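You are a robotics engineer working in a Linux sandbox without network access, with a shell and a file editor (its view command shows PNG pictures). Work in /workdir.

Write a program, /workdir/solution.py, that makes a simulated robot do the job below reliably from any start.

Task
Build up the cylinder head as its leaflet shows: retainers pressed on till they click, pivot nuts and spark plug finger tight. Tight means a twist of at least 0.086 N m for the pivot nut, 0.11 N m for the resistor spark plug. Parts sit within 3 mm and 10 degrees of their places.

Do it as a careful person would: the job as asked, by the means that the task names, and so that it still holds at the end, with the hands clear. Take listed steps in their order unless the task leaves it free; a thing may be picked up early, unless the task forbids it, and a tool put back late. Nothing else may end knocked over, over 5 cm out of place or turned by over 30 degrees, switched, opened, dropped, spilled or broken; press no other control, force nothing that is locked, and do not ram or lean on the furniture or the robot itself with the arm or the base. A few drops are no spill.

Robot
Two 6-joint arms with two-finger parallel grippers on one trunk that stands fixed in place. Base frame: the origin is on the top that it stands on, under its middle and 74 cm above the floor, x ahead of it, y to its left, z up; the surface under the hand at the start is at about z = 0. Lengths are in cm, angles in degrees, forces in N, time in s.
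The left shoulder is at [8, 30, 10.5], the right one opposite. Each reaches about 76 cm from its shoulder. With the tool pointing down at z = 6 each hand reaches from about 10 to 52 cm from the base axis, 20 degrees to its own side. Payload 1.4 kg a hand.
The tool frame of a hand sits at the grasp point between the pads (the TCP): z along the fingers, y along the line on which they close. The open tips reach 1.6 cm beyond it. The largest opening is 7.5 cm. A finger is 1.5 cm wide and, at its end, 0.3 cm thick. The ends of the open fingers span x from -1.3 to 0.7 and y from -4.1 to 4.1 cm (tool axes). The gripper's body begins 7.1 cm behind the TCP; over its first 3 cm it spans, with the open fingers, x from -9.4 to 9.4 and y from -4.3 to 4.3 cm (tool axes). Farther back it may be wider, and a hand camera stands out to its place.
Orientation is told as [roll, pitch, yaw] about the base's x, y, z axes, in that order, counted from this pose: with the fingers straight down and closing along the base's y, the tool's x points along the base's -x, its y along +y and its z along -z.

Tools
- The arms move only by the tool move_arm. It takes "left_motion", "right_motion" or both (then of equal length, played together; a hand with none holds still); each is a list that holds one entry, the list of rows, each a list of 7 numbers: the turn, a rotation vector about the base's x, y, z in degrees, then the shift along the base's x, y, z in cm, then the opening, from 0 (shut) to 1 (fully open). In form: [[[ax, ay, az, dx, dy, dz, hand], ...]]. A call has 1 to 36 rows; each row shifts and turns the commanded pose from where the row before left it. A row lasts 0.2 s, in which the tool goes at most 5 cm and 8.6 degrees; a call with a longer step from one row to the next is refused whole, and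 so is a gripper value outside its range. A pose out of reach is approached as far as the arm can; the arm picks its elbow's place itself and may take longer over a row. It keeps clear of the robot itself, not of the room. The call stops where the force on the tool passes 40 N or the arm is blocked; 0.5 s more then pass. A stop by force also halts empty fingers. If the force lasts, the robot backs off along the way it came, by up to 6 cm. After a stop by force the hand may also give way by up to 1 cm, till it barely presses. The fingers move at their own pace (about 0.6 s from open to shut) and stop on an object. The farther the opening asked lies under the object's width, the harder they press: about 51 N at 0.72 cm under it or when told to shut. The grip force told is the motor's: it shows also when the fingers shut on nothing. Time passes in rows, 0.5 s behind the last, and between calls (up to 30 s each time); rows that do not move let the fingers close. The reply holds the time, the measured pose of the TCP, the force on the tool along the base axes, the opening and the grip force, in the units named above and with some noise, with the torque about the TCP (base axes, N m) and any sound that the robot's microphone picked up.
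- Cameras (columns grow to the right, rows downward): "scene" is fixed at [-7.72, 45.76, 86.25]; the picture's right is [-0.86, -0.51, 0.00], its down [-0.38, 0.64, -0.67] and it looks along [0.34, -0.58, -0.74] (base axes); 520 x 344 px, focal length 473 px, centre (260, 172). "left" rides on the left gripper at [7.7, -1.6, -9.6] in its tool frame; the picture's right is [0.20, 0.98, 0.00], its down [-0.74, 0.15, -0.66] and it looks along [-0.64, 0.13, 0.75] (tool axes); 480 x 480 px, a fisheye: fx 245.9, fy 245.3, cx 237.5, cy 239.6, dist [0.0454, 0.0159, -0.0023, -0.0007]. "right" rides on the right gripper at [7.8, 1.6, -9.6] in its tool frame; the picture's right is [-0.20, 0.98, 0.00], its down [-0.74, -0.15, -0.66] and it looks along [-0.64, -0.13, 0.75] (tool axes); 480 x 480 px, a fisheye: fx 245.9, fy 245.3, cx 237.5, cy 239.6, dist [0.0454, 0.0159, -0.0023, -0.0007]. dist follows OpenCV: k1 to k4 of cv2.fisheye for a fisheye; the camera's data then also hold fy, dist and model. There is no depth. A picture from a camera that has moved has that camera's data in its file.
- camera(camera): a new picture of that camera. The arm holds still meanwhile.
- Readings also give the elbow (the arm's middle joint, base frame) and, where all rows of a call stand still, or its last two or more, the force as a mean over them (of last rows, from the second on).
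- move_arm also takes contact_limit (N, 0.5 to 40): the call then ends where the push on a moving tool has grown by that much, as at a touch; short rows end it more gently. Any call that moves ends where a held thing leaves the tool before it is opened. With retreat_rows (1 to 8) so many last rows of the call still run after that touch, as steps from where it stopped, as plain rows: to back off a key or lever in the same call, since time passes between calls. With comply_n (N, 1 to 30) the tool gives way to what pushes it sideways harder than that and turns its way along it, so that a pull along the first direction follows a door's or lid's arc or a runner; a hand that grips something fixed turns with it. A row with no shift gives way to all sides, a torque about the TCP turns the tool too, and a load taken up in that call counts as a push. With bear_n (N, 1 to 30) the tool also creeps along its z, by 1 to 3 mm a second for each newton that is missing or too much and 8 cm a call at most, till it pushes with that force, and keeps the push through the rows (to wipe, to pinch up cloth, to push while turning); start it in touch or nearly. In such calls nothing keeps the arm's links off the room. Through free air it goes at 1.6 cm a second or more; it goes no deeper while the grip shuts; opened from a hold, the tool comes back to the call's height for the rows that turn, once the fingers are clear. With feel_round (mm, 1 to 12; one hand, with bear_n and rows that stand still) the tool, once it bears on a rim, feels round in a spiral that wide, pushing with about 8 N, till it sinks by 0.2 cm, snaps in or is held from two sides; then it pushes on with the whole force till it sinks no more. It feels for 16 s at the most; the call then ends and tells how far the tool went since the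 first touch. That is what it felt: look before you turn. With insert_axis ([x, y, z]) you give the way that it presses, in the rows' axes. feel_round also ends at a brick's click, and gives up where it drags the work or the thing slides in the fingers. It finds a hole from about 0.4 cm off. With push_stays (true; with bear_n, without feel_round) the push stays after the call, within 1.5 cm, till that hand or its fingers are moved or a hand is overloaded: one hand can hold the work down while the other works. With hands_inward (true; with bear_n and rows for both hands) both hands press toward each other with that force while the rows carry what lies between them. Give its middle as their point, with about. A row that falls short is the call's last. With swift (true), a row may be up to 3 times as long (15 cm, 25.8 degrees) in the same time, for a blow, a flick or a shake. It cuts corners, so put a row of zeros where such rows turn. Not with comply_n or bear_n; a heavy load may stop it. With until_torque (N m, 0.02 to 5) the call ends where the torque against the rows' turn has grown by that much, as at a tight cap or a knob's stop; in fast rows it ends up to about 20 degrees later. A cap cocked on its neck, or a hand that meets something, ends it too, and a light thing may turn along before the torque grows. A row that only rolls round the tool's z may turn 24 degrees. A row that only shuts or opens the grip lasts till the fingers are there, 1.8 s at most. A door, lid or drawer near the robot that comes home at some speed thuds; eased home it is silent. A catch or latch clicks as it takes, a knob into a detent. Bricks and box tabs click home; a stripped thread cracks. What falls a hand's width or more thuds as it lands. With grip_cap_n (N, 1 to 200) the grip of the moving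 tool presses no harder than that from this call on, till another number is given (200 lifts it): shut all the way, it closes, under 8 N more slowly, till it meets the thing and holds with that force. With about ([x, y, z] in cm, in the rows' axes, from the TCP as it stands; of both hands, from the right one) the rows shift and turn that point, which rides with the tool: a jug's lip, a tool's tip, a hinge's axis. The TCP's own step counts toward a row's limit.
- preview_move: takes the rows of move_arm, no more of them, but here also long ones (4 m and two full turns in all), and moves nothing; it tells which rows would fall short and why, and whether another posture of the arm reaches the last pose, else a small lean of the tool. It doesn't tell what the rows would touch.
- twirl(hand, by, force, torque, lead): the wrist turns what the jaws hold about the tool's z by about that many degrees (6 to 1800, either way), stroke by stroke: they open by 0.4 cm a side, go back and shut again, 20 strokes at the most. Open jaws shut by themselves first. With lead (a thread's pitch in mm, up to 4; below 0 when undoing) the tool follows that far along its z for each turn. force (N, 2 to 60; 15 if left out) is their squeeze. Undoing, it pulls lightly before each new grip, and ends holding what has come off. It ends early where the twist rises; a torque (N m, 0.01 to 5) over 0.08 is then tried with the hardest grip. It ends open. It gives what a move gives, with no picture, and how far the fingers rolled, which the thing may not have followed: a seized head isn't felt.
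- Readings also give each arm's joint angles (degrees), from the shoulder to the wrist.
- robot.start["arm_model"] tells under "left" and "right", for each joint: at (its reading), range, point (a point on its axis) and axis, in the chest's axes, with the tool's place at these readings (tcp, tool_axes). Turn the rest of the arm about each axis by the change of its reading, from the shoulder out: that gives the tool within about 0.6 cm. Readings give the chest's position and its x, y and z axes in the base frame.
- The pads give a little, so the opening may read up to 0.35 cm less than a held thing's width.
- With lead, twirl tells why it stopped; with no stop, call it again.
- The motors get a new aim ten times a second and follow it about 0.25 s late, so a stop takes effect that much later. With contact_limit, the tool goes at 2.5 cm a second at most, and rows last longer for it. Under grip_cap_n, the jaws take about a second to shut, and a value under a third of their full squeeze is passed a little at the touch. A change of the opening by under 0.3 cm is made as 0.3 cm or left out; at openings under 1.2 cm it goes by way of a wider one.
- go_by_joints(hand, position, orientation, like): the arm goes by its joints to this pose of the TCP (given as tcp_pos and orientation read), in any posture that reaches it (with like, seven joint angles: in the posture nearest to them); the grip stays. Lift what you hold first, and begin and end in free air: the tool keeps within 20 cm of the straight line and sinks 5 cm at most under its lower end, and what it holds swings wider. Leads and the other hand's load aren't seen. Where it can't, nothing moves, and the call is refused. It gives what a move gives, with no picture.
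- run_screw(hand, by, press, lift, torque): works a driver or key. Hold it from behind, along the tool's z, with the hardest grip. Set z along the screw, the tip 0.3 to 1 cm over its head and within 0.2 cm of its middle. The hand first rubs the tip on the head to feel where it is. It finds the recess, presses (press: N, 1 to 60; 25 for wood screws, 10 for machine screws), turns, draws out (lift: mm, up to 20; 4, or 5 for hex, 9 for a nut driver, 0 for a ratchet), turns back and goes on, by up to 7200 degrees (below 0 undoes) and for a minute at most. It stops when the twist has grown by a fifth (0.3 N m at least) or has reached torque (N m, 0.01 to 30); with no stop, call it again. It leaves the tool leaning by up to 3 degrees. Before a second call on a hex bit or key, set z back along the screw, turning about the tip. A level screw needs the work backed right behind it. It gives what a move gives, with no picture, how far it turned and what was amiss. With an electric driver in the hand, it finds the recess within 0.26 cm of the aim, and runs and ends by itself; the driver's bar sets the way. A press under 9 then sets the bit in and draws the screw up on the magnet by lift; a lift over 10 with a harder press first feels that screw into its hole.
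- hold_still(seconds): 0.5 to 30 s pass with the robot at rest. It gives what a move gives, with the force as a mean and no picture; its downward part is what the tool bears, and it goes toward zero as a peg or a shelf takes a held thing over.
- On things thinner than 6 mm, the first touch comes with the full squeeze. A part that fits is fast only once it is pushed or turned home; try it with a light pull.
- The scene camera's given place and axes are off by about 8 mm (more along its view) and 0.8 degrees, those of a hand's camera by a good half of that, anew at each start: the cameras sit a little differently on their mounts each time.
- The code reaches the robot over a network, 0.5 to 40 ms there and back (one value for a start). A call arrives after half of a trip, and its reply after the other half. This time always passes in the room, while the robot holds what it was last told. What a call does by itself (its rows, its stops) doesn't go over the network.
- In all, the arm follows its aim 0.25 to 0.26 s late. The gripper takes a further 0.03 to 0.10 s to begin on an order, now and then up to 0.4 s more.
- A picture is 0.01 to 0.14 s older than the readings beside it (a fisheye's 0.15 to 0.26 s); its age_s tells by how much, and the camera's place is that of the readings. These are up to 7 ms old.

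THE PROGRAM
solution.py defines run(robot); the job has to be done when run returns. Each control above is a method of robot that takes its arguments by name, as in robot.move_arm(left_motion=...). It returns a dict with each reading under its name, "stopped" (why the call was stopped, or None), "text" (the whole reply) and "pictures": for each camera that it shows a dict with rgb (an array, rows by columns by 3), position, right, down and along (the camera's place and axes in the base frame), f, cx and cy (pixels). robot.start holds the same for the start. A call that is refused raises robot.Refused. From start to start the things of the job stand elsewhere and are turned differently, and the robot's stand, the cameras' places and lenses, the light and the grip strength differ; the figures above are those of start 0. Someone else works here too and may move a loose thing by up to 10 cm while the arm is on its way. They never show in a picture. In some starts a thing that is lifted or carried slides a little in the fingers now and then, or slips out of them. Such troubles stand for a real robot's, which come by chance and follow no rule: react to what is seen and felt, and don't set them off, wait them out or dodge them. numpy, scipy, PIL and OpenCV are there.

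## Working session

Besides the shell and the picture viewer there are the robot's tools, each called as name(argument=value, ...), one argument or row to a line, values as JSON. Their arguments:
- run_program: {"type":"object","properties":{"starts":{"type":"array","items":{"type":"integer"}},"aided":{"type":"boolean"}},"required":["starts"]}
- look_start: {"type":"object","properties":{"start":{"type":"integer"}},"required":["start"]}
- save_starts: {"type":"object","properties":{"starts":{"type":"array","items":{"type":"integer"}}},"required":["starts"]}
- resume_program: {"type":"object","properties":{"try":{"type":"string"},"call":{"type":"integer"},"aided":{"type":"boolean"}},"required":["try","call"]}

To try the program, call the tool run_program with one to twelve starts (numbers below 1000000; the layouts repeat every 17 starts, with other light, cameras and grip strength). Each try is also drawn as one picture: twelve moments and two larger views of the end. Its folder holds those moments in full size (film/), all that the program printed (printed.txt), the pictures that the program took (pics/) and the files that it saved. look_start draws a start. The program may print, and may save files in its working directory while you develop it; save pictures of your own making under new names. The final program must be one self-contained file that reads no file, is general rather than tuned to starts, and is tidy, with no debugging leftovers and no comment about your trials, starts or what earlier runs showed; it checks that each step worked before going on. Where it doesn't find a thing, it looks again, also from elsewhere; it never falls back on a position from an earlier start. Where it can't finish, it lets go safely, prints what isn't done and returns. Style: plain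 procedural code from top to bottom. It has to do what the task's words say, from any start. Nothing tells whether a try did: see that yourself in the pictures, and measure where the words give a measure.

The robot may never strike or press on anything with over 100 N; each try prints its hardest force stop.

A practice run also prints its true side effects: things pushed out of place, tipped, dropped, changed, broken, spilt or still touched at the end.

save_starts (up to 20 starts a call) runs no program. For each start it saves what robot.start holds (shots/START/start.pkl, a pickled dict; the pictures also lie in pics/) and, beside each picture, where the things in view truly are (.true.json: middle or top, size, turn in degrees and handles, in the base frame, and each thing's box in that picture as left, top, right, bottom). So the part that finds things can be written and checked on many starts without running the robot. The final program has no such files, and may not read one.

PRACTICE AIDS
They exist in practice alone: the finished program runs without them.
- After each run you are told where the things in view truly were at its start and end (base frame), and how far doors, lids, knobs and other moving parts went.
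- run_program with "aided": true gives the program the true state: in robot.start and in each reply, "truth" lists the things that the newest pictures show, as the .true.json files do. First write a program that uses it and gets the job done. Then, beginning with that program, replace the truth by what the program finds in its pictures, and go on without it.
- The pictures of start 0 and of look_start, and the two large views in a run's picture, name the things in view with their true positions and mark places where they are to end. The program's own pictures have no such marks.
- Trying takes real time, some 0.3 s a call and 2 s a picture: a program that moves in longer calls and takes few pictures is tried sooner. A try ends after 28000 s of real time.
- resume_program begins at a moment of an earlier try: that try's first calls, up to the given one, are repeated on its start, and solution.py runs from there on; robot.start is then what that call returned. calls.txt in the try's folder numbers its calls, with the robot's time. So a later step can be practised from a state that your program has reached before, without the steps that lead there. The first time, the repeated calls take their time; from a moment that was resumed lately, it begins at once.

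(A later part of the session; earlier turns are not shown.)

```bash
cd /workdir && cat src/c_see.py src/d_move.py
```

```text
# ---------------------------------------------------------------- fitting shapes to the hand cameras' pictures

def to_pixels(view, points):
    radius = np.hypot(points[:, 0], points[:, 1]) + 1e-12
    angle = np.arctan2(radius, points[:, 2]).clip(0, 1.9)
    bent = angle * np.polyval([*view["dist"][::-1], 1], angle ** 2)
    return points[:, :2] * (bent / radius)[:, None] * [view["f"], view["fy"]] + [view["cx"], view["cy"]]


def to_rays(view, pixels):
    flat = (np.asarray(pixels, float) - [view["cx"], view["cy"]]) / [view["f"], view["fy"]]
    angle = bent = norm(flat, axis=1)
    for _ in range(8):
        angle = bent / np.polyval([*view["dist"][::-1], 1], angle ** 2)
    return np.c_[unit(flat) * np.sin(angle)[:, None], np.cos(angle)]


def in_picture(view, pixels):
    return (pixels > 4).all(axis=1) & (pixels < 475).all(axis=1) & (norm(pixels - [view["cx"], view["cy"]], axis=1) < 272)


def crossed(form, eye, points, grow=-0.02, far=1.0):
    """Which of a shape's solids lie on the line of sight to each point."""
    near = form["planes"][:, :3] @ eye + form["planes"][:, 3] - grow
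    fall = near - (points @ form["planes"][:, :3].T + form["planes"][:, 3] - grow)
    cut = near / np.where(abs(fall) < 1e-9, 1e-9, fall)
    enter = np.maximum.reduceat(np.where(fall > 0, cut, np.where(near > 0, np.inf, 0)), form["firsts"], axis=1)
    leave = np.minimum.reduceat(np.where(fall < 0, cut, far), form["firsts"], axis=1)
    return enter < np.minimum(leave, far)


def unhidden(points, screens):
    """Which points (camera's frame) no screen hides. A screen is a shape, its pose and a margin."""
    free, rays = np.ones(len(points), bool), unit(points)
    for form, pose, margin in screens:
        back, middle = inv(pose), carry(pose, [form["middle"]])[0]
        near = free & (norm(middle - rays * (rays @ middle).clip(0)[:, None], axis=1) < form["radius"] + 2 * abs(margin))
        if near.any():
            free[near] = ~crossed(form, back[:3, 3], carry(back, points[near]), margin).any(axis=1)
    return free


def edge_points(view, form, pose, screens, gap):
    """Points along the edges that a shape shows at a pose in the camera's frame, gap pixels apart."""
    eye, (first, last) = inv(pose)[:3, 3], form["ends"].swapaxes(0, 1)
    facing = np.einsum("ekj,ej->ek", form["normals"], eye - first) > 0
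    outline = facing[:, 0] != facing[:, 1]
    looks = np.where(outline, form["looks"][:, 0], np.where(facing[:, 0], form["looks"][:, 1], UNSEEN))
    edges = np.flatnonzero(looks)
    lengths = norm(to_pixels(view, carry(pose, first[edges])) - to_pixels(view, carry(pose, last[edges])), axis=1) / gap
    marks = np.r_[0, np.cumsum(lengths)]
    along = np.arange(0.5, marks[-1])
    which = np.searchsorted(marks, along) - 1
    edges = edges[which]
    points = first[edges] + ((along - marks[which]) / lengths[which])[:, None] * (last - first)[edges]
    pixels = to_pixels(view, carry(pose, points))
    keep = in_picture(view, pixels) & unhidden(carry(pose, points), [(form, pose, -0.02), *screens])
    edges, points, pixels = edges[keep], points[keep], pixels[keep]
    ways = unit(last - first)[edges]
    normals = unit(to_pixels(view, carry(pose, points + 0.01 * ways)) - pixels)[:, ::-1] * [-1, 1]
    outward = np.where(form["owners"][edges, None] < 0, np.cross(ways, form["normals"][edges, 0]), form["normals"][edges].sum(axis=1))
    normals *= np.sign(((to_pixels(view, carry(pose, points + 0.01 * outward)) - pixels) * normals).sum(axis=1) + 1e-12)[:, None]
    behind = crossed(form, eye, carry(inv(pose), to_rays(view, pixels + 0.8 * normals)), 0, 1e3)
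    keep = ~((behind & (form["outlines"] == looks[edges, None])).any(axis=1) & outline[edges] & (looks[edges] != ANY))
    return dict(points=points[keep], pixels=pixels[keep], normals=normals[keep], looks=looks[edges][keep])


def edge_strength(view, edge, reach):
    """How much the picture resembles each point's edge, every half pixel along its normal."""
    steps = np.arange(-reach - 1, reach + 1.01, 0.5)
    colour = 0
    for side in (-1, 0, 1):
        spots = (edge["pixels"] + side * edge["normals"][:, ::-1] * [1, -1])[:, None] + steps[:, None] * edge["normals"][:, None]
        colour = colour + cv2.remap(view["image"], spots.astype(np.float32), None, cv2.INTER_LINEAR, borderMode=cv2.BORDER_REPLICATE) / 3
    rise, level = colour[:, 3:-1] - colour[:, 1:-3], (colour[:, 4:] + colour[:, :-4]) / 2 + 15
    lighter = rise.mean(axis=2) / level.mean(axis=2)
    bluer = rise[..., 2] / level[..., 2] - rise[..., 0] / level[..., 0]
    looks = edge["looks"][:, None]
    dark, grey = lighter.clip(0), 2 * (-bluer).clip(0)
    return steps[2:-2], np.select([looks == DARK, looks == GREY, looks == STEEL, looks == BRASS],
                                  [dark, grey, np.hypot(0.6 * dark, grey), np.hypot(2 * bluer.clip(0), 0.5 * lighter)],
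                                  np.hypot(lighter, 2 * bluer))


def edge_peaks(steps, strength):
    before, middle, after = strength[:, :-2], strength[:, 1:-1], strength[:, 2:]
    peak = (middle > before) & (middle >= after) & (middle > 0.035)
    places = steps[1:-1] + 0.25 * (before - after) / np.where(peak, before - 2 * middle + after, -1)
    weights = np.where(peak, middle ** 2 / (middle ** 2 + 0.01), 0)
    best = np.argsort(-weights, axis=1)[:, :6]
    return np.take_along_axis(places, best, axis=1), np.take_along_axis(weights, best, axis=1)


def nearest_peak(places, weights, expected, blur):
    share = weights * np.exp(-0.5 * ((places - expected[:, None]) / blur) ** 2)
    total = share.sum(axis=1)
    return (share * places).sum(axis=1) / (total + 1e-9), total / (total + 0.15)


def edge_slopes(view, pose, edge):
    """How the points move along their normals as the shape shifts and turns in its own frame."""
    seen = carry(pose, edge["points"])
    slopes = np.stack([((to_pixels(view, seen + 1e-3 * pose[:3, k]) - edge["pixels"]) * edge["normals"]).sum(axis=1)
                       for k in range(3)], axis=1) * 1e3
    return np.c_[slopes, np.radians(np.cross(edge["points"], slopes))]


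def fit(view, form, pose, trust, screens=(), blurs=(4, 2, 1, 0.6), prior=None, gap=2.0, others=()):
    """Draws a shape (posed in the camera's frame) onto the picture's edges; trust weighs the prior pose.

    Others are further views, each with this camera's pose in its own frame and with its screens. Gives
    the pose, the share of its edges that were found, and the weight of what the pictures tell.
    """
    prior = pose if prior is None else prior
    for blur in blurs:
        found = []
        for picture, link, hiders in [(view, np.eye(4), screens), *others]:
            edge = edge_points(picture, form, link @ pose, hiders, gap)
            if len(edge["pixels"]) >= 8:
                found.append((*edge_peaks(*edge_strength(picture, edge, np.ceil(3 * blur + 1))), edge_slopes(picture, link @ pose, edge)))
        if not found:
            return pose, 0.0, np.zeros((6, 6))
        *peaks, slopes = map(np.concatenate, zip(*found))
        home, step = to_step(inv(pose) @ prior), np.zeros(6)
        for _ in range(10):
            places, weights = nearest_peak(*peaks, slopes @ step, blur)
            weighted = slopes.T * weights / (4 * blur ** 2)
            step = np.linalg.solve(weighted @ slopes + trust, weighted @ places + trust @ home)
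        pose = pose @ from_step(step)
    return pose, nearest_peak(*peaks, slopes @ step, 0.6)[1].mean(), weighted @ slopes


def best_shifts(view, form, pose, screens, reach, count):
    """The scores and poses to which sliding the shape across the picture, by up to reach pixels, fits it best."""
    edge = edge_points(view, form, pose, screens, 3)
    if len(edge["pixels"]) < 8:
        return []
    steps, strength = edge_strength(view, edge, int(reach * 1.5) + 2)
    strength = cv2.GaussianBlur((strength ** 2 / (strength ** 2 + 0.01)).astype(np.float32), (9, 1), 3)
    grid = np.arange(-reach, reach + 0.1, 1.5)
    shifts = np.stack(np.meshgrid(grid, grid), axis=-1).reshape(-1, 2)
    index = ((shifts @ edge["normals"].T - steps[0]) * 2).round().astype(int).clip(0, len(steps) - 1)
    scores, middle, found = strength[np.arange(len(strength)), index].mean(axis=1), edge["pixels"].mean(axis=0), []
    for _ in range(count):
        shift = shifts[scores.argmax()]
        turn = np.degrees(np.cross(*to_rays(view, [middle, middle + shift])))
        found.append((scores.max(), from_step(np.r_[0, 0, 0, turn]) @ pose))
        scores[norm(shifts - shift, axis=1) < 6] = 0
    return found


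def search(view, form, guesses, trust, screens, reach, blurs=(3, 2, 1, 0.6), count=3, gap=2.0):
    """The best fit of a shape within reach pixels of any of the guesses, as fit gives it."""
    starts = [(score, start, guess) for guess in guesses
              for score, start in (best_shifts(view, form, guess, screens, reach, count) if reach else [(0, guess)])]
    fits = [fit(view, form, start, trust, screens, blurs, guess, gap)
            for _, start, guess in sorted(starts, key=lambda start: -start[0])[:count]]
    return max(fits, key=lambda result: result[1], default=(guesses[0], 0.0, np.zeros((6, 6))))


def within(*spreads):
    """The trust in a pose that may be off by so much along and about its own axes."""
    return np.diag(np.array(spreads, float) ** -2.0)


def trust_in(pose, *spreads):
    """The trust in a pose whose spreads are told along and about the axes of the frame that it is given in."""
    change = np.kron(np.eye(2), pose[:3, :3])
    change[:3, 3:] = np.radians(np.cross(pose[:3, 3], pose[:3, :3].T).T)
    return change.T @ within(*spreads) @ change


def view_of(hand, picture):
    other = other_than(hand)
    return dict(picture, hand=hand, image=picture["rgb"].astype(np.float32), joints=joints_now(hand), width=width_now(hand),
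                other_joints=joints_now(other), other_width=width_now(other))


def look(hand):
    return view_of(hand, JOB["robot"].camera(camera=hand)["pictures"][hand])


def camera_of(view, state=None):
    return true_pose(view["hand"], view["joints"], state) @ ARM[view["hand"]]["mount"]


def find_mount(view):
    """Where the camera sits on its gripper, from a picture of the open fingers."""
    guess = inv(MOUNT[view["hand"]])
    trust = trust_in(guess, 0.4, 0.4, 0.4, 0.3, 0.3, 0.3)
    return inv(fit(view, hand_shape(round(view["width"], 1)), guess, trust, blurs=(10, 7, 4, 2, 1, 0.6))[0])


def add_thing(kind, **facts):
    THINGS.append(dict(facts, kind=kind, shape=SHAPES[kind]))
    return THINGS[-1]


def things_of(kind):
    return [thing for thing in THINGS if thing["kind"] == kind]


def things_but(skip):
    return [thing for thing in THINGS if not any(thing is skipped for skipped in skip)]


def loose_things():
    return [thing for thing in THINGS if "merit" in thing and "on_head" not in thing]


def forget(thing):
    THINGS[:] = things_but([thing])


def middle_of(thing):
    return carry(place_of(thing), [thing["shape"]["middle"]])[0]


def place_of(thing):
    """A thing's pose in the room, or in the hand that holds it."""
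    for hand in HANDS:
        if ARM[hand]["held"] is thing:
            return tool_now(hand) @ thing["in_hand"]
    return head_pose() @ thing["on_head"] if "on_head" in thing else thing["pose"]


def link_poses(hand, joints):
    shoulder = at(*ARM[hand]["base"]) @ rz(joints[0]) @ at(ARM[hand]["shoulder"][0], 0, ARM[hand]["shoulder"][1]) @ ry(joints[1])
    return shoulder, shoulder @ at(z=ARM[hand]["links"][0]) @ ry(joints[2])


def screens_in(view, skip=(), margin=0.1):
    """All that may hide something in a view."""
    hand, other, back = view["hand"], other_than(view["hand"]), inv(camera_of(view))
    links = (*link_poses(other, view["other_joints"]), link_poses(hand, view["joints"])[0])
    return [(hand_shape(round(view["width"], 1)), inv(ARM[hand]["mount"]), 0.15 + margin / 4),
            (hand_shape(round(view["other_width"], 1)), back @ true_pose(other, view["other_joints"]), 0.1 + 1.5 * margin),
            *[(SHAPES["link"], back @ pose, margin) for pose in links],
            *[(thing["shape"], back @ place_of(thing), margin) for thing in things_but(skip)]]


def shown_share(view, form, pose, screens):
    """How much of a shape is in the picture and unhidden."""
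    points = carry(pose, form["dots"])
    return (in_picture(view, to_pixels(view, points)) & unhidden(points, screens)).mean()


def learn_from(view, pose, told):
    """Calibrates the arm by the head's pose in its camera's frame."""
    weight = inv(inv(told + 1e-6 * np.eye(6)) + inv(within(0.08, 0.08, 0.08, 0.25, 0.25, 0.2)))
    calibrate(lambda state: to_step(inv(pose) @ inv(camera_of(view, state)) @ head_pose(state)), weight)


def see_head(view, reach=0, learn=False):
    """Notes where the head is by this arm's reckoning. False if the view doesn't show it."""
    arm, screens = ARM[view["hand"]], screens_in(view, things_of("head"))
    guess = inv(camera_of(view)) @ (head_pose() if learn else arm["head"])
    trust, blurs = (within(2, 2, 2, 4, 4, 4), (5, 3, 2, 1, 0.6)) if reach > 10 else (within(0.5, 0.5, 0.5, 1, 1, 1), (3, 2, 1, 0.6))
    pose, score, told = search(view, SHAPES["head"], [guess], trust, screens, reach, blurs, gap=3)
    shown = score > (0.55 if reach > 10 else 0.42)
    if shown and learn:
        learn_from(view, pose, told)
    arm["head"] = camera_of(view) @ (pose if shown else guess)
    return shown


# ---------------------------------------------------------------- moving

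FRICTION = np.array([0.35, 0.55, 0.6, 0.45, 0.45, 0.38])
STIFFNESS = np.array([1.4, 1.4, 1.4, 0.17, 0.17, 0.17])  # N m a degree
FULL_OPENING = 7.5
CAMERA_BOX = shape([(carry(at(7.8, 0, -9.65) @ ry(-41), block(-1.9, 1.9, -3.5, 3.5, -3.4, 0.3)), UNSEEN, UNSEEN),
                    (block(0, 7, -2.5, 2.5, -13, -9.5), UNSEEN, UNSEEN)])


def take_command(hand):
    """Makes the commanded pose a known one: where the tool is."""
    reply = JOB["reply"]
    ARM[hand]["command"] = read_pose(hand, joints_now(hand))
    try:
        JOB["reply"] = JOB["robot"].go_by_joints(hand=hand, position=reply[hand + "_tcp_pos"],
                                                 orientation=reply[hand + "_orientation"], like=reply[hand + "_joint angles"])
    except JOB["robot"].Refused:
        pass


def send(hand, commands, grips, **options):
    """Plays commanded poses as rows. False if the call was stopped."""
    arm, rows = ARM[hand], []
    for before, after, grip in zip([arm["command"], *commands], commands, grips):
        rows.append([*to_step(after @ inv(before))[3:], *(after - before)[:3, 3], grip])
    for first in range(0, len(rows), 36):
        part = np.array(rows[first:first + 36], float)
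        reply = JOB["reply"] = JOB["robot"].move_arm(**{hand + "_motion": [part.tolist()]}, **options)
        arm.update(command=commands[first + len(part) - 1], grip=part[-1, 6])
        JOB["clicks"] += any(sound in reply["text"].partition("heard:")[2] for sound in ("snap", "click"))
        if "now the measured" in reply["text"]:
            arm["command"] = read_pose(hand, joints_now(hand))
            return False
        if reply["stopped"] or "out of reach" in reply["text"]:
            take_command(hand)
            return False
    return True


def commands_for(hand, path):
    """Commanded poses that lead the joints along a path in spite of their friction."""
    arm, commands = ARM[hand], []
    before = joints_now(hand)
    lag = ((read_joints(hand, arm["command"]) - before) / FRICTION).clip(-1, 1)
    last = arm["command"]
    for joints in path:
        lag = (lag + (joints - before) / 0.2).clip(-1, 1)
        command, before = read_pose(hand, joints + FRICTION * lag), joints
        step = to_step(inv(last) @ command)
        commands += list(between(last, command, int(max(norm(step[:3]) / 4.8, norm(step[3:]) / 8.4)) + 1))
        last = command
    return commands


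def follow(hand, path, grip=None, **options):
    commands = commands_for(hand, path)
    return send(hand, commands + commands[-1:], [ARM[hand]["grip"] if grip is None else grip] * (len(commands) + 1), **options)


def slide(hand, pose, step=1.0, **options):
    """Takes the tool to a pose along a straight line."""
    way = to_step(inv(tool_now(hand)) @ pose)
    path = joints_for(hand, between(tool_now(hand), pose, int(max(norm(way[:3]) / step, norm(way[3:]) / 6)) + 1))
    reached = np.cumprod(leeway(hand, path) > -0.5) > 0
    return reached.any() and follow(hand, path[reached], **options) and reached.all()


def rise(hand, height):
    return slide(hand, at(z=height) @ tool_now(hand))


def set_grip(hand, width, rows=1, **options):
    send(hand, [ARM[hand]["command"]] * (rows + 1), [np.clip(width / FULL_OPENING, 0, 1)] * (rows + 1), **options)


def sweep(hand, start, end):
    """The joints along the straight way between two postures, a third of a fast row apart."""
    poses = read_pose(hand, np.linspace(start, end, 9))
    steps = np.array([to_step(step) for step in inv(poses[:-1]) @ poses[1:]])
    count = 8 * max(norm(steps[:, :3], axis=1).max() / 1.2, norm(steps[:, 3:], axis=1).max() / 2.5)
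    return np.linspace(start, end, int(count) + 2)[1:]


def arm_balls(hand, joints):
    """Centres of balls of 4 cm radius that cover an arm's links down to the wrist."""
    arm = ARM[hand]
    slopes = np.radians(np.cumsum(joints[..., 1:4], axis=-1))
    links = np.stack([np.sin(slopes), np.cos(slopes)], axis=-1) * arm["links"][:, None]
    shares = np.array([np.clip(t - np.arange(3), 0, 1) for t in np.r_[np.arange(0, 2.01, 0.125), 2.5, 3]])
    flat = arm["shoulder"] + shares @ links
    return carry(at(*arm["base"]) @ rz(joints[..., 0]), np.insert(flat, 1, 0, axis=-1))


def arm_dots(hand):
    dots = [ball + ring(5, z, corners=8) for ball in arm_balls(hand, joints_now(hand)) for z in (-3, 3)]
    return np.concatenate(dots + [carry(tool_now(hand), form["dots"][::3]) for form in (hand_shape(round(width_now(hand), 1)), CAMERA_BOX)])


def room_for(hand, skip=(), drops=(0,)):
    """Points on all that this hand has to keep clear of, with the other arm lowered by each of the drops."""
    dots = [carry(place_of(thing), thing["shape"]["dots"]) for thing in things_but([ARM[hand]["held"], *skip])]
    return cKDTree(np.concatenate(dots + [arm_dots(other_than(hand)) - [0, 0, drop] for drop in drops]))


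def forms_in_hand(hand, width):
    """The shapes that ride with the tool, with their poses in it."""
    thing = ARM[hand]["held"]
    return [(hand_shape(round(width, 1)), np.eye(4)), (CAMERA_BOX, np.eye(4))] + ([(thing["shape"], thing["in_hand"])] if thing else [])


def gap_at(hand, joints, room, width, loaded=True):
    """The gap between the room and the arm, with its load or without, up to 3 cm."""
    tool, gap = true_pose(hand, joints), min(3, room.query(arm_balls(hand, joints)[7:])[0].min() - 4.5)
    for form, offset in forms_in_hand(hand, width)[:2 + loaded]:
        near = room.data[room.query_ball_point(carry(tool @ offset, [form["middle"]])[0], form["radius"] + 3)]
        near = carry(inv(tool @ offset), near)
        near = near[((near > form["corners"].min(axis=0) - 3) & (near < form["corners"].max(axis=0) + 3)).all(axis=1)]
        gap = np.maximum.reduceat(near @ form["planes"][:, :3].T + form["planes"][:, 3], form["firsts"], axis=1).min(initial=gap)
    return gap


def height_at(hand, joints, width):
    """How high the lowest point of the hand and its load is."""
    corners = np.concatenate([carry(offset, form["corners"]) for form, offset in forms_in_hand(hand, width)])
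    return carry(true_pose(hand, joints), corners)[..., 2].min(axis=-1)


def travel(hand, pose, width=None):
    """Takes the tool to a pose through free air, slowly where it is narrow. False if there is no way."""
    start, end, room = joints_now(hand), joints_for(hand, pose), room_for(hand)
    if leeway(hand, end) < 0.5:
        return False
    opening, ends = max(width_now(hand), width or 0), np.array([start, end])
    end_gaps = np.array([[gap_at(hand, joints, room, opening) for joints in ends], height_at(hand, ends, opening) - JOB["floor"]])

    def free(path):
        away = norm(true_pose(hand, path)[:, None, :3, 3] - true_pose(hand, ends)[:, :3, 3], axis=2)
        gaps, heights = np.minimum(1.5, (end_gaps[:, None] - 0.2 + 0.12 * (away - 6).clip(0)).min(axis=2))
        return ((height_at(hand, path, opening) > heights + JOB["floor"]).all()
                and all(gap_at(hand, path[k], room, opening) > gaps[k] for k in np.argsort(np.arange(len(path)) % 5)))

    routes = [[]] if free(sweep(hand, start, end)) else []
    vias = start + (end - start) * JOB["random"].uniform(-0.1, 1.1, (200, 1))
    vias += JOB["random"].normal([0, -12, -8, -8, 0, 0], [14, 14, 14, 14, 8, 10], vias.shape)
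    lifted = [joints_for(hand, at(z=height) @ tool @ ry(-lean)) for tool in (tool_now(hand), pose)
              for height, lean in ((3, 0), (6, 0), (10, 0), (7, 10), (12, 15))]
    onward, back = [], []
    for via in sorted((via for via in (*lifted, *vias) if leeway(hand, via) > 2), key=lambda via: norm(via - start) + norm(end - via)):
        if routes or not free(via[None]):
            continue
        reached, leads = free(sweep(hand, start, via)), free(sweep(hand, via, end))
        if reached and leads:
            routes = [[via]]
        elif reached:
            routes = [[via, other] for other in back[:4] if free(sweep(hand, via, other))]
            onward.append(via)
        elif leads:
            routes = [[other, via] for other in onward[:4] if free(sweep(hand, other, via))]
            back.append(via)
    if not routes:
        return False
    postures, path = [start, *routes[0], end], []
    for first, last in zip(postures, postures[1:]):
        path += [joints for k, joints in enumerate(sweep(hand, first, last)[:-1]) if k % 3 == 2 or gap_at(hand, joints, room, opening) < 2.5]
        path += [last]
    return follow(hand, path, None if width is None else width / FULL_OPENING)


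def park(hand):
    """Takes an arm out of the way, to its own side."""
    for bearing in (50, 70, 25):
        pose = at(*ARM[hand]["base"]) @ rz(bearing if hand == "left" else -bearing) @ at(24, 0, 24) @ downward(0, 25)
        if norm((pose - tool_now(hand))[:3, 3]) < 5 or travel(hand, pose):
            return


def settle(hand, pose, point=(0, 0, 0), tolerance=0.08, tries=5):
    """Brings a point that rides with the tool to where it is at this pose. The joints stick, so each try backs off first."""
    aim = goal = joints_for(hand, pose)
    rising = joints_for(hand, at(z=0.5) @ pose) - goal
    back = np.array([1.0, *np.clip(3 * rising[1:4], -3, 3), 1.6, 1.6])
    for attempt in range(tries):
        miss = (carry(pose, [point]) - carry(tool_now(hand), [point]))[0]
        if norm(miss * [1, 1, 0.4]) < tolerance:
            break
        follow(hand, [aim + back * share for share in (0.5, 1, 1, 0.75, 0.5, 0.25, 0)])
        aim = aim + (goal - joints_now(hand)) * (0.8 if attempt == 0 else 0.5)
```

```bash
cd /workdir && cat src/e_find.py src/e_survey.py
```

```text
# ---------------------------------------------------------------- finding things

def onto_level(view, pixels, height):
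    """Where the lines of sight through pixels meet a level."""
    camera = camera_of(view)
    rays = to_rays(view, pixels) @ camera[:3, :3].T
    return camera[:3, 3] + rays * ((height - camera[2, 3]) / np.minimum(rays[:, 2:], -1e-3))


def colours_on_table(view, skip=()):
    """Where a picture should show bare table, and how much lighter, redder and yellower than the wood each pixel is."""
    grid = np.stack(np.meshgrid(np.arange(1.5, 480, 4), np.arange(1.5, 480, 4)), axis=-1).reshape(-1, 2)
    places = onto_level(view, grid, 0.5)
    seen = carry(inv(camera_of(view)), places)
    bare = in_picture(view, grid) & (norm(seen, axis=1) < 60) & (places[:, 0] > -4) & (places[:, 0] < 66) & (abs(places[:, 1]) < 57)
    bare[bare] = unhidden(seen[bare], screens_in(view, skip, 0.5))
    bare = bare.reshape(120, 120)
    red, green, blue = cv2.split(np.log(cv2.GaussianBlur(view["image"], (0, 0), 0.8) + 8))
    colours = np.dstack([(red + green + blue) / 3, red - green, green - blue])
    coarse = cv2.resize(colours, (120, 120), interpolation=cv2.INTER_AREA)
    wood = np.median(coarse[bare | ~bare.any()], axis=0)
    for _ in range(3):
        weights = (bare * np.exp(-0.5 * (((coarse - wood) / [0.5, 0.1, 0.08]) ** 2).sum(axis=2)) + 1e-6)[..., None]
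        wood = cv2.GaussianBlur(coarse * weights, (0, 0), 8) / cv2.GaussianBlur(weights, (0, 0), 8)[..., None]
    return bare.repeat(4, axis=0).repeat(4, axis=1), colours - cv2.resize(wood, (480, 480))


def patches(mask, least):
    """The pixels of each connected patch in a mask, the largest first."""
    count, labels, stats, _ = cv2.connectedComponentsWithStats(mask.astype(np.uint8))
    return [np.argwhere(labels == k)[:, ::-1] for k in 1 + np.argsort(-stats[1:, 4]) if stats[k, 4] >= least]


def silhouette(view, form, pose):
    mask, pixels = np.zeros((480, 480), np.uint8), to_pixels(view, carry(pose, form["corners"]))
    for corners in np.split(pixels, form["splits"]):
        cv2.fillConvexPoly(mask, cv2.convexHull((corners * 16).round().astype(np.int32)), 1, cv2.LINE_8, 4)
    return mask > 0


def metal_in(colours, brass):
    """The pixels of brass, or those of steel."""
    light, red, yellow = cv2.split(colours)
    glare = (light > 0.2) & (red < -0.1) & (yellow > red + 0.02)
    mask = (yellow > 0.13) | glare if brass else ((yellow < -0.11) & ~glare) | ((light < -0.9) & (yellow < 0.05))
    return cv2.morphologyEx(mask.astype(np.uint8), cv2.MORPH_CLOSE, np.ones((5, 5))) > 0


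def trust_on_table(kind, pose):
    """A part on the table may shift and, unless it is round, turn."""
    turn = 0.1 if kind in ("spring", "retainer") and abs(pose[2, 2]) > 0.9 else 15
    return trust_in(at(*-carry(pose, [SHAPES[kind]["middle"]])[0]) @ pose, 2, 2, 0.005, 0.1, 0.1, turn)


def recognise(view, patch, metal, bare, brass):
    """The part that explains a patch of metal best: its merit, kind and pose."""
    camera, screens, found = camera_of(view), screens_in(view, loose_things()), [(0, None, None)]
    for kind, rest in [(kind, rest) for kind, part in PARTS.items() if part["brass"] == brass for rest in part["rests"]]:
        form, trust = SHAPES[kind], trust_on_table(kind, rest)
        middle = carry(rest, [form["middle"]])[0]
        place = onto_level(view, [patch.mean(axis=0)], middle[2])[0]
        turns = ROUND[:1] if len(PARTS[kind]["turns"]) > 1 and abs(rest[2, 2]) > 0.9 else ROUND
        guesses = inv(camera) @ at(*place[:2]) @ rz(turns) @ at(*-middle[:2]) @ rest
        if 0.3 < len(patch) / (silhouette(view, form, guesses[0]).sum() + 1) < 3:
            pose, score, _ = search(view, form, guesses, trust, screens, 6, count=4, gap=1.5)
            drawn = silhouette(view, form, pose)
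            around = cv2.dilate(drawn.astype(np.uint8), np.ones((11, 11))) > 0
            around[patch[:, 1], patch[:, 0]] = True
            overlap = (drawn & metal & bare).sum() / (((drawn | metal & around) & bare).sum() + 1)
            found.append(((score + overlap) * (shown_share(view, form, pose, screens) > 0.88), kind, camera @ pose))
    return max(found, key=lambda result: result[0])


def spot_head(view):
    """Seeks the head by the rim of its blue plate. Gives its pose in the camera's frame and that pose's weight, or None."""
    red, _, blue = cv2.split(cv2.GaussianBlur(view["image"], (0, 0), 1) + 10)
    camera, form, found = camera_of(view), SHAPES["head"], patches(blue > 1.25 * red, 150)
    rim = rounded(-8.9, 4.8, 6.1, 0.3, 0.8)[[3, 10, 17, 24]]
    rim = np.linspace(rim, np.roll(rim, 1, axis=0), 12).reshape(-1, 3)
    blueness, guesses = cv2.GaussianBlur((blue > 1.25 * red).astype(np.float32), (0, 0), 2), []
    shifts = at(*np.mgrid[-11:11:0.7, -11:11:0.7].reshape(2, -1))
    for patch in found[:2]:
        place = onto_level(view, [patch.mean(axis=0)], 0.8)[0]
        for yaw in range(0, 360, 10):
            poses = inv(camera) @ at(*place[:2]) @ shifts @ rz(yaw) @ at(2)
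            near = rim[unhidden(carry(poses[len(poses) // 2], rim + [0, 0, 0.3]), [(form, poses[len(poses) // 2], -0.2)])]
            pixels = to_pixels(view, carry(poses, near).reshape(-1, 3)).reshape(len(poses), -1, 2)
            scores = cv2.remap(blueness, pixels.astype(np.float32), None, cv2.INTER_LINEAR).sum(axis=1)
            guesses.append((scores.max(), poses[scores.argmax()]))
    guesses = [guess for _, guess in sorted(guesses, key=lambda guess: -guess[0])[:20]]
    if not guesses:
        return None
    screens = screens_in(view, things_of("head"))
    pose, score, told = search(view, form, guesses, within(3, 3, 2, 3, 3, 10), screens, 12, (5, 3, 2, 1, 0.6), 12, 3)
    return (pose, told) if score > 0.55 and shown_share(view, form, pose, screens) > 0.7 else None


def spot_leaflet(view):
    """Seeks the leaflet round the largest white patches. Gives its pose in the camera's frame, or None."""
    red, _, blue = cv2.split(cv2.GaussianBlur(view["image"], (0, 0), 1) + 10)
    white = cv2.morphologyEx(((blue > 0.75 * red) & (red > 0.8 * np.median(red))).astype(np.uint8), cv2.MORPH_OPEN, np.ones((5, 5)))
    camera, form = camera_of(view), SHAPES["leaflet"]
    guesses = [inv(camera) @ at(*onto_level(view, [patch.mean(axis=0)], 12)[0, :2]) @ rz(yaw) @ at(x)
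               for patch in patches(white, 2000)[:2] for yaw in range(-40, 41, 10) for x in (-3, 2, 7)]
    if not guesses:
        return None
    screens = screens_in(view, things_of("leaflet"))
    pose, score, _ = search(view, form, guesses, within(9, 9, 2, 2, 2, 10), screens, 30, (8, 5, 3, 2, 1, 0.6), 6, 4)
    return pose if score > 0.65 and shown_share(view, form, pose, screens) > 0.6 else None


def spot_stand(view):
    """Seeks the stand for the rods round each dark patch that may be its spare hole. Gives its score and pose."""
    (bare, colours), camera, screens = colours_on_table(view), camera_of(view), screens_in(view)
    form, guesses = SHAPES["stand"], []
    for patch in patches(bare & (colours[..., 0] < -0.45) & (colours[..., 2] > -0.1), 25)[:8]:
        place = onto_level(view, [patch.mean(axis=0)], 2.6)[0]
        if 0.6 < len(patch) * (norm(place - camera[:3, 3]) / view["f"]) ** 2 < 2.5:
            guesses += list(inv(camera) @ at(*place[:2]) @ rz(np.arange(0, 360, 6)) @ at(0, 6.6))
    guesses = [guess for guess in guesses if shown_share(view, form, guess, screens) > 0.8]
    if not guesses:
        return 0.0, None
    pose, score, _ = search(view, form, guesses, within(1, 1, 0.02, 0.1, 0.1, 5), screens, 1.5)
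    return score, camera @ pose


def sharpness(view, points):
    """How well a view shows each point on the table, from 0 (hidden or far) to 1."""
    camera = camera_of(view)
    seen = carry(inv(camera), points)
    distance = norm(seen, axis=1)
    merit = ((42 - distance) / 18).clip(0, 1) * (((camera[2, 3] - points[:, 2]) / distance - 0.5) / 0.25).clip(0, 1)
    merit *= in_picture(view, (to_pixels(view, seen) - 240) * 1.12 + 240)
    merit[merit > 0] *= unhidden(seen[merit > 0], screens_in(view, loose_things(), 1.0))
    return merit


def scan(view):
    """Brings the list of loose parts up to date by a view. Gives the places of all the metal that it shows."""
    (bare, colours), eye, places = colours_on_table(view, loose_things()), camera_of(view)[:3, 3], [np.full(3, 999.0)]
    for brass in (True, False):
        metal = metal_in(colours, brass)
        for patch in patches(metal & bare, 12):
            place = onto_level(view, [patch.mean(axis=0)], 0.8)[0]
            distance = norm(place - eye)
            if not 0.6 < len(patch) * (distance / view["f"]) ** 2 < 60:
                continue
            places.append(place)
            if distance < 34 and eye[2] - 0.8 > 0.65 * distance:
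                merit, kind, pose = recognise(view, patch, metal, bare, brass)
                if merit > 1.3:
                    middle = carry(pose, [SHAPES[kind]["middle"]])[0]
                    rivals = [thing for thing in loose_things() if norm((middle_of(thing) - middle)[:2]) < 1.9]
                    if all(merit > thing["merit"] for thing in rivals):
                        THINGS[:] = things_but(rivals)
                        add_thing(kind, pose=pose, merit=merit, barred=[])
    for thing in loose_things():
        middle = middle_of(thing) * [1, 1, 0] + [0, 0, 0.8]
        if norm(places - middle, axis=1).min() > 3.5 and sharpness(view, middle[None])[0] > 0.4:
            forget(thing)
    return places


# ---------------------------------------------------------------- looking round

def begin(robot):
    """Sets up the arms, with nothing known yet of their errors or of the room, and lifts them clear of it."""
    spreads = np.r_[np.tile([2.5] * 6 + [1.2] * 3 + [0.8] * 3 + [0.2] * 3 + [0.4] * 3, 2), 30, 30, 30]
    JOB.update(robot=robot, reply=robot.start, state=np.zeros(39), known=within(*spreads), floor=13, clicks=0,
               random=np.random.default_rng(0))
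    THINGS.clear()
    add_thing("mast", pose=at())
    for hand in HANDS:
        learn_arm(hand, robot.start)
        add_thing("shoulder", pose=at(*ARM[hand]["base"]))
    for hand in HANDS:
        ARM[hand]["mount"] = find_mount(view_of(hand, robot.start["pictures"][hand]))
    for hand in HANDS:
        take_command(hand)
        slide(hand, at(z=7) @ tool_now(hand) @ ry(-12))
        park(hand)


def viewpoints(hand, target, nearest, farthest, count, leans=(-30, 40)):
    """Joints of postures from which the hand's camera has a point in free sight below the fingers."""
    uniform = JOB["random"].uniform
    turns = downward(uniform(-180, 180, count), uniform(*leans, count)) @ rx(uniform(-30, 30, count))
    rays = (turns @ ry(uniform(-27, -3, count)) @ rx(uniform(-18, 18, count)))[:, :3, 2]
    eyes = target - rays * uniform(nearest, farthest, (count, 1))
    joints = joints_for(hand, at(*eyes.T) @ turns @ at(*-MOUNT[hand][:3, 3]))
    joints = joints[leeway(hand, joints) > 4]
    return joints[height_at(hand, joints, FULL_OPENING) > max(JOB["floor"] + 1, 6)]


def view_from(hand, joints):
    """What a view from a posture would hold, but for its picture."""
    return dict(view_of(hand, JOB["robot"].start["pictures"][hand]), joints=joints, width=FULL_OPENING)


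def look_out(hand):
    """Looks about from high up till it sees the head and the leaflet. Gives the view of the leaflet and its pose in it."""
    head = leaflet = None
    for bearing, lean in ((30, 20), (55, 10), (5, 10), (25, 50), (45, 35), (70, 20), (0, 40), (-25, 20), (35, 0)):
        pose = at(*ARM[hand]["base"]) @ rz(-bearing if hand == "left" else bearing) @ at(25, 0, 22 + lean / 5) @ downward(0, lean)
        if (head is None or leaflet is None) and travel(hand, pose, FULL_OPENING):
            view = look(hand)
            if head is None and (head := spot_head(view)):
                if not things_of("head"):
                    seen = camera_of(view) @ head[0]
                    JOB["state"][36:] = *seen[:2, 3], to_step(seen)[5]
                    add_thing("head", on_head=at())
                learn_from(view, *head)
            if leaflet is None and (pose := spot_leaflet(view)) is not None:
                leaflet = view, pose
    return head, leaflet


def calibrate_arm(hand, count=7):
    """Looks at the head from postures that differ as much as they can. Gives the views that showed it."""
    room, postures = room_for(hand), viewpoints(hand, carry(head_pose(), [[-2, 0, DECK]])[0], 15, 30, 4000)
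    chosen, views, apart = [], [], norm(postures - joints_now(hand), axis=1)
    while len(chosen) < count and apart.max(initial=0) > 0:
        posture = postures[apart.argmax()]
        apart[apart.argmax()] = 0
        if gap_at(hand, posture, room, FULL_OPENING) > 2.9:
            chosen.append(posture)
            apart = np.minimum(apart, norm(postures - posture, axis=1))
    while chosen:
        posture = chosen.pop(np.argmin(norm(chosen - joints_now(hand), axis=1)))
        if travel(hand, true_pose(hand, posture), FULL_OPENING):
            view = look(hand)
            if see_head(view, 45 if len(views) < 3 else 15, learn=True):
                views.append(view)
    return views


def place_leaflet(view, pose, margin):
    """Notes the leaflet as seen in a view, nearer by a margin."""
    seen = camera_of(view) @ pose @ at(-9.6)
    THINGS[:] = things_but(things_of("leaflet"))
    add_thing("leaflet", pose=at(*seen[:2, 3]) @ rz(to_step(seen)[5]) @ at(9.6 - margin))


def find_head():
    """Finds the head and the leaflet and calibrates both arms. Gives the views taken, or None."""
    views = []
    for hand in HANDS:
        head, leaflet = look_out(hand)
        if head is None:
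            return None
        if leaflet:
            place_leaflet(*leaflet, 3)
        own = calibrate_arm(hand)
        if len(own) < 5:
            own += calibrate_arm(hand)
        if len(own) < 5:
            return None
        if leaflet:
            place_leaflet(*leaflet, 0.3)
        views += own
        park(hand)
    return views


def table_spots():
    """Points all over the part of the table that the hands reach."""
    spots = np.array([(x, y, 0.7) for x in np.arange(-2, 62, 1.5) for y in np.arange(-54, 55, 1.5)])
    free = np.min([norm(spots[:, :2] - ARM[hand]["base"], axis=1) for hand in HANDS], axis=0) < 56
    for thing in things_but(loose_things()):
        depths = carry(inv(place_of(thing)), spots) @ thing["shape"]["planes"][:, :3].T + thing["shape"]["planes"][:, 3]
        free &= np.maximum.reduceat(depths, thing["shape"]["firsts"], axis=1).min(axis=1) > 0.8
    return spots[free]


def next_view(spots, interest):
    """Takes a picture of as many interesting spots as can be seen at once. Gives the views taken."""
    offers, rooms = [], {hand: room_for(hand, drops=()) for hand in HANDS}
    for target in spots[JOB["random"].choice(len(spots), 8, p=interest / interest.sum())]:
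        for hand in HANDS:
            for posture in viewpoints(hand, target, max(JOB["floor"] + 10, 18), 32, 400)[:8]:
                offers.append((sharpness(view_from(hand, posture), spots) ** 2 @ interest, hand, posture))
    for _, hand, posture in sorted(offers, key=lambda offer: -offer[0]):
        if gap_at(hand, posture, rooms[hand], FULL_OPENING) > 2.5:
            park(other_than(hand))
            if travel(hand, true_pose(hand, posture), FULL_OPENING):
                return [look(hand)]
    return []


def find_stand(views):
    """Finds the stand with its rods, in the views or in further ones that are added to them."""
    spots, found, new = table_spots(), [], list(views)
    interest = np.exp(-norm(spots - head_pose()[:3, 3], axis=1) / 15)
    for _ in range(25):
        for view in new:
            found.append(spot_stand(view))
            interest *= 0.3 ** sharpness(view, spots)
        score, pose = max(found, key=lambda result: result[0])
        if score > 0.7:
            add_thing("stand", pose=pose)
            for y in ROD_HOLES:
                add_thing("rod", pose=pose @ at(0, y, 0.4), hole=y, barred=[])
            JOB["floor"] = 3
            return True
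        new = next_view(spots, interest)
        views += new
    return False


def survey(kinds, near, views=()):
    """Looks over the table, beginning near a point, till all parts of these kinds are accounted for."""
    spots, metal = table_spots(), []
    seen, likely = np.zeros(len(spots)), np.exp(-norm(spots[:, :2] - near[:2], axis=1) / 12)
    for _ in range(45):
        for view in views:
            seen += sharpness(view, spots)
            metal += scan(view)
        sure = [thing for thing in loose_things()
                if thing["merit"] > 1.5 or seen[norm(spots - middle_of(thing), axis=1).argmin()] > 1 + 15 * (1.52 - thing["merit"])]
        doubtful = things_but(sure + things_but(loose_things()))
        if all(len([thing for thing in things_but(doubtful) if thing["kind"] == kind]) >= len(PARTS[kind]["places"]) for kind in kinds):
            break
        known = cKDTree(np.concatenate([carry(thing["pose"], thing["shape"]["dots"]) for thing in sure] + [[[999, 0, 0]]]))
        hints = [place for place in metal if known.query(place)[0] > 1.8] + [middle_of(thing) for thing in doubtful] + [[999, 0, 0]]
        views = next_view(spots, (likely + 5 * (cKDTree(hints).query(spots)[0] < 1.6)) * 0.25 ** seen)
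```

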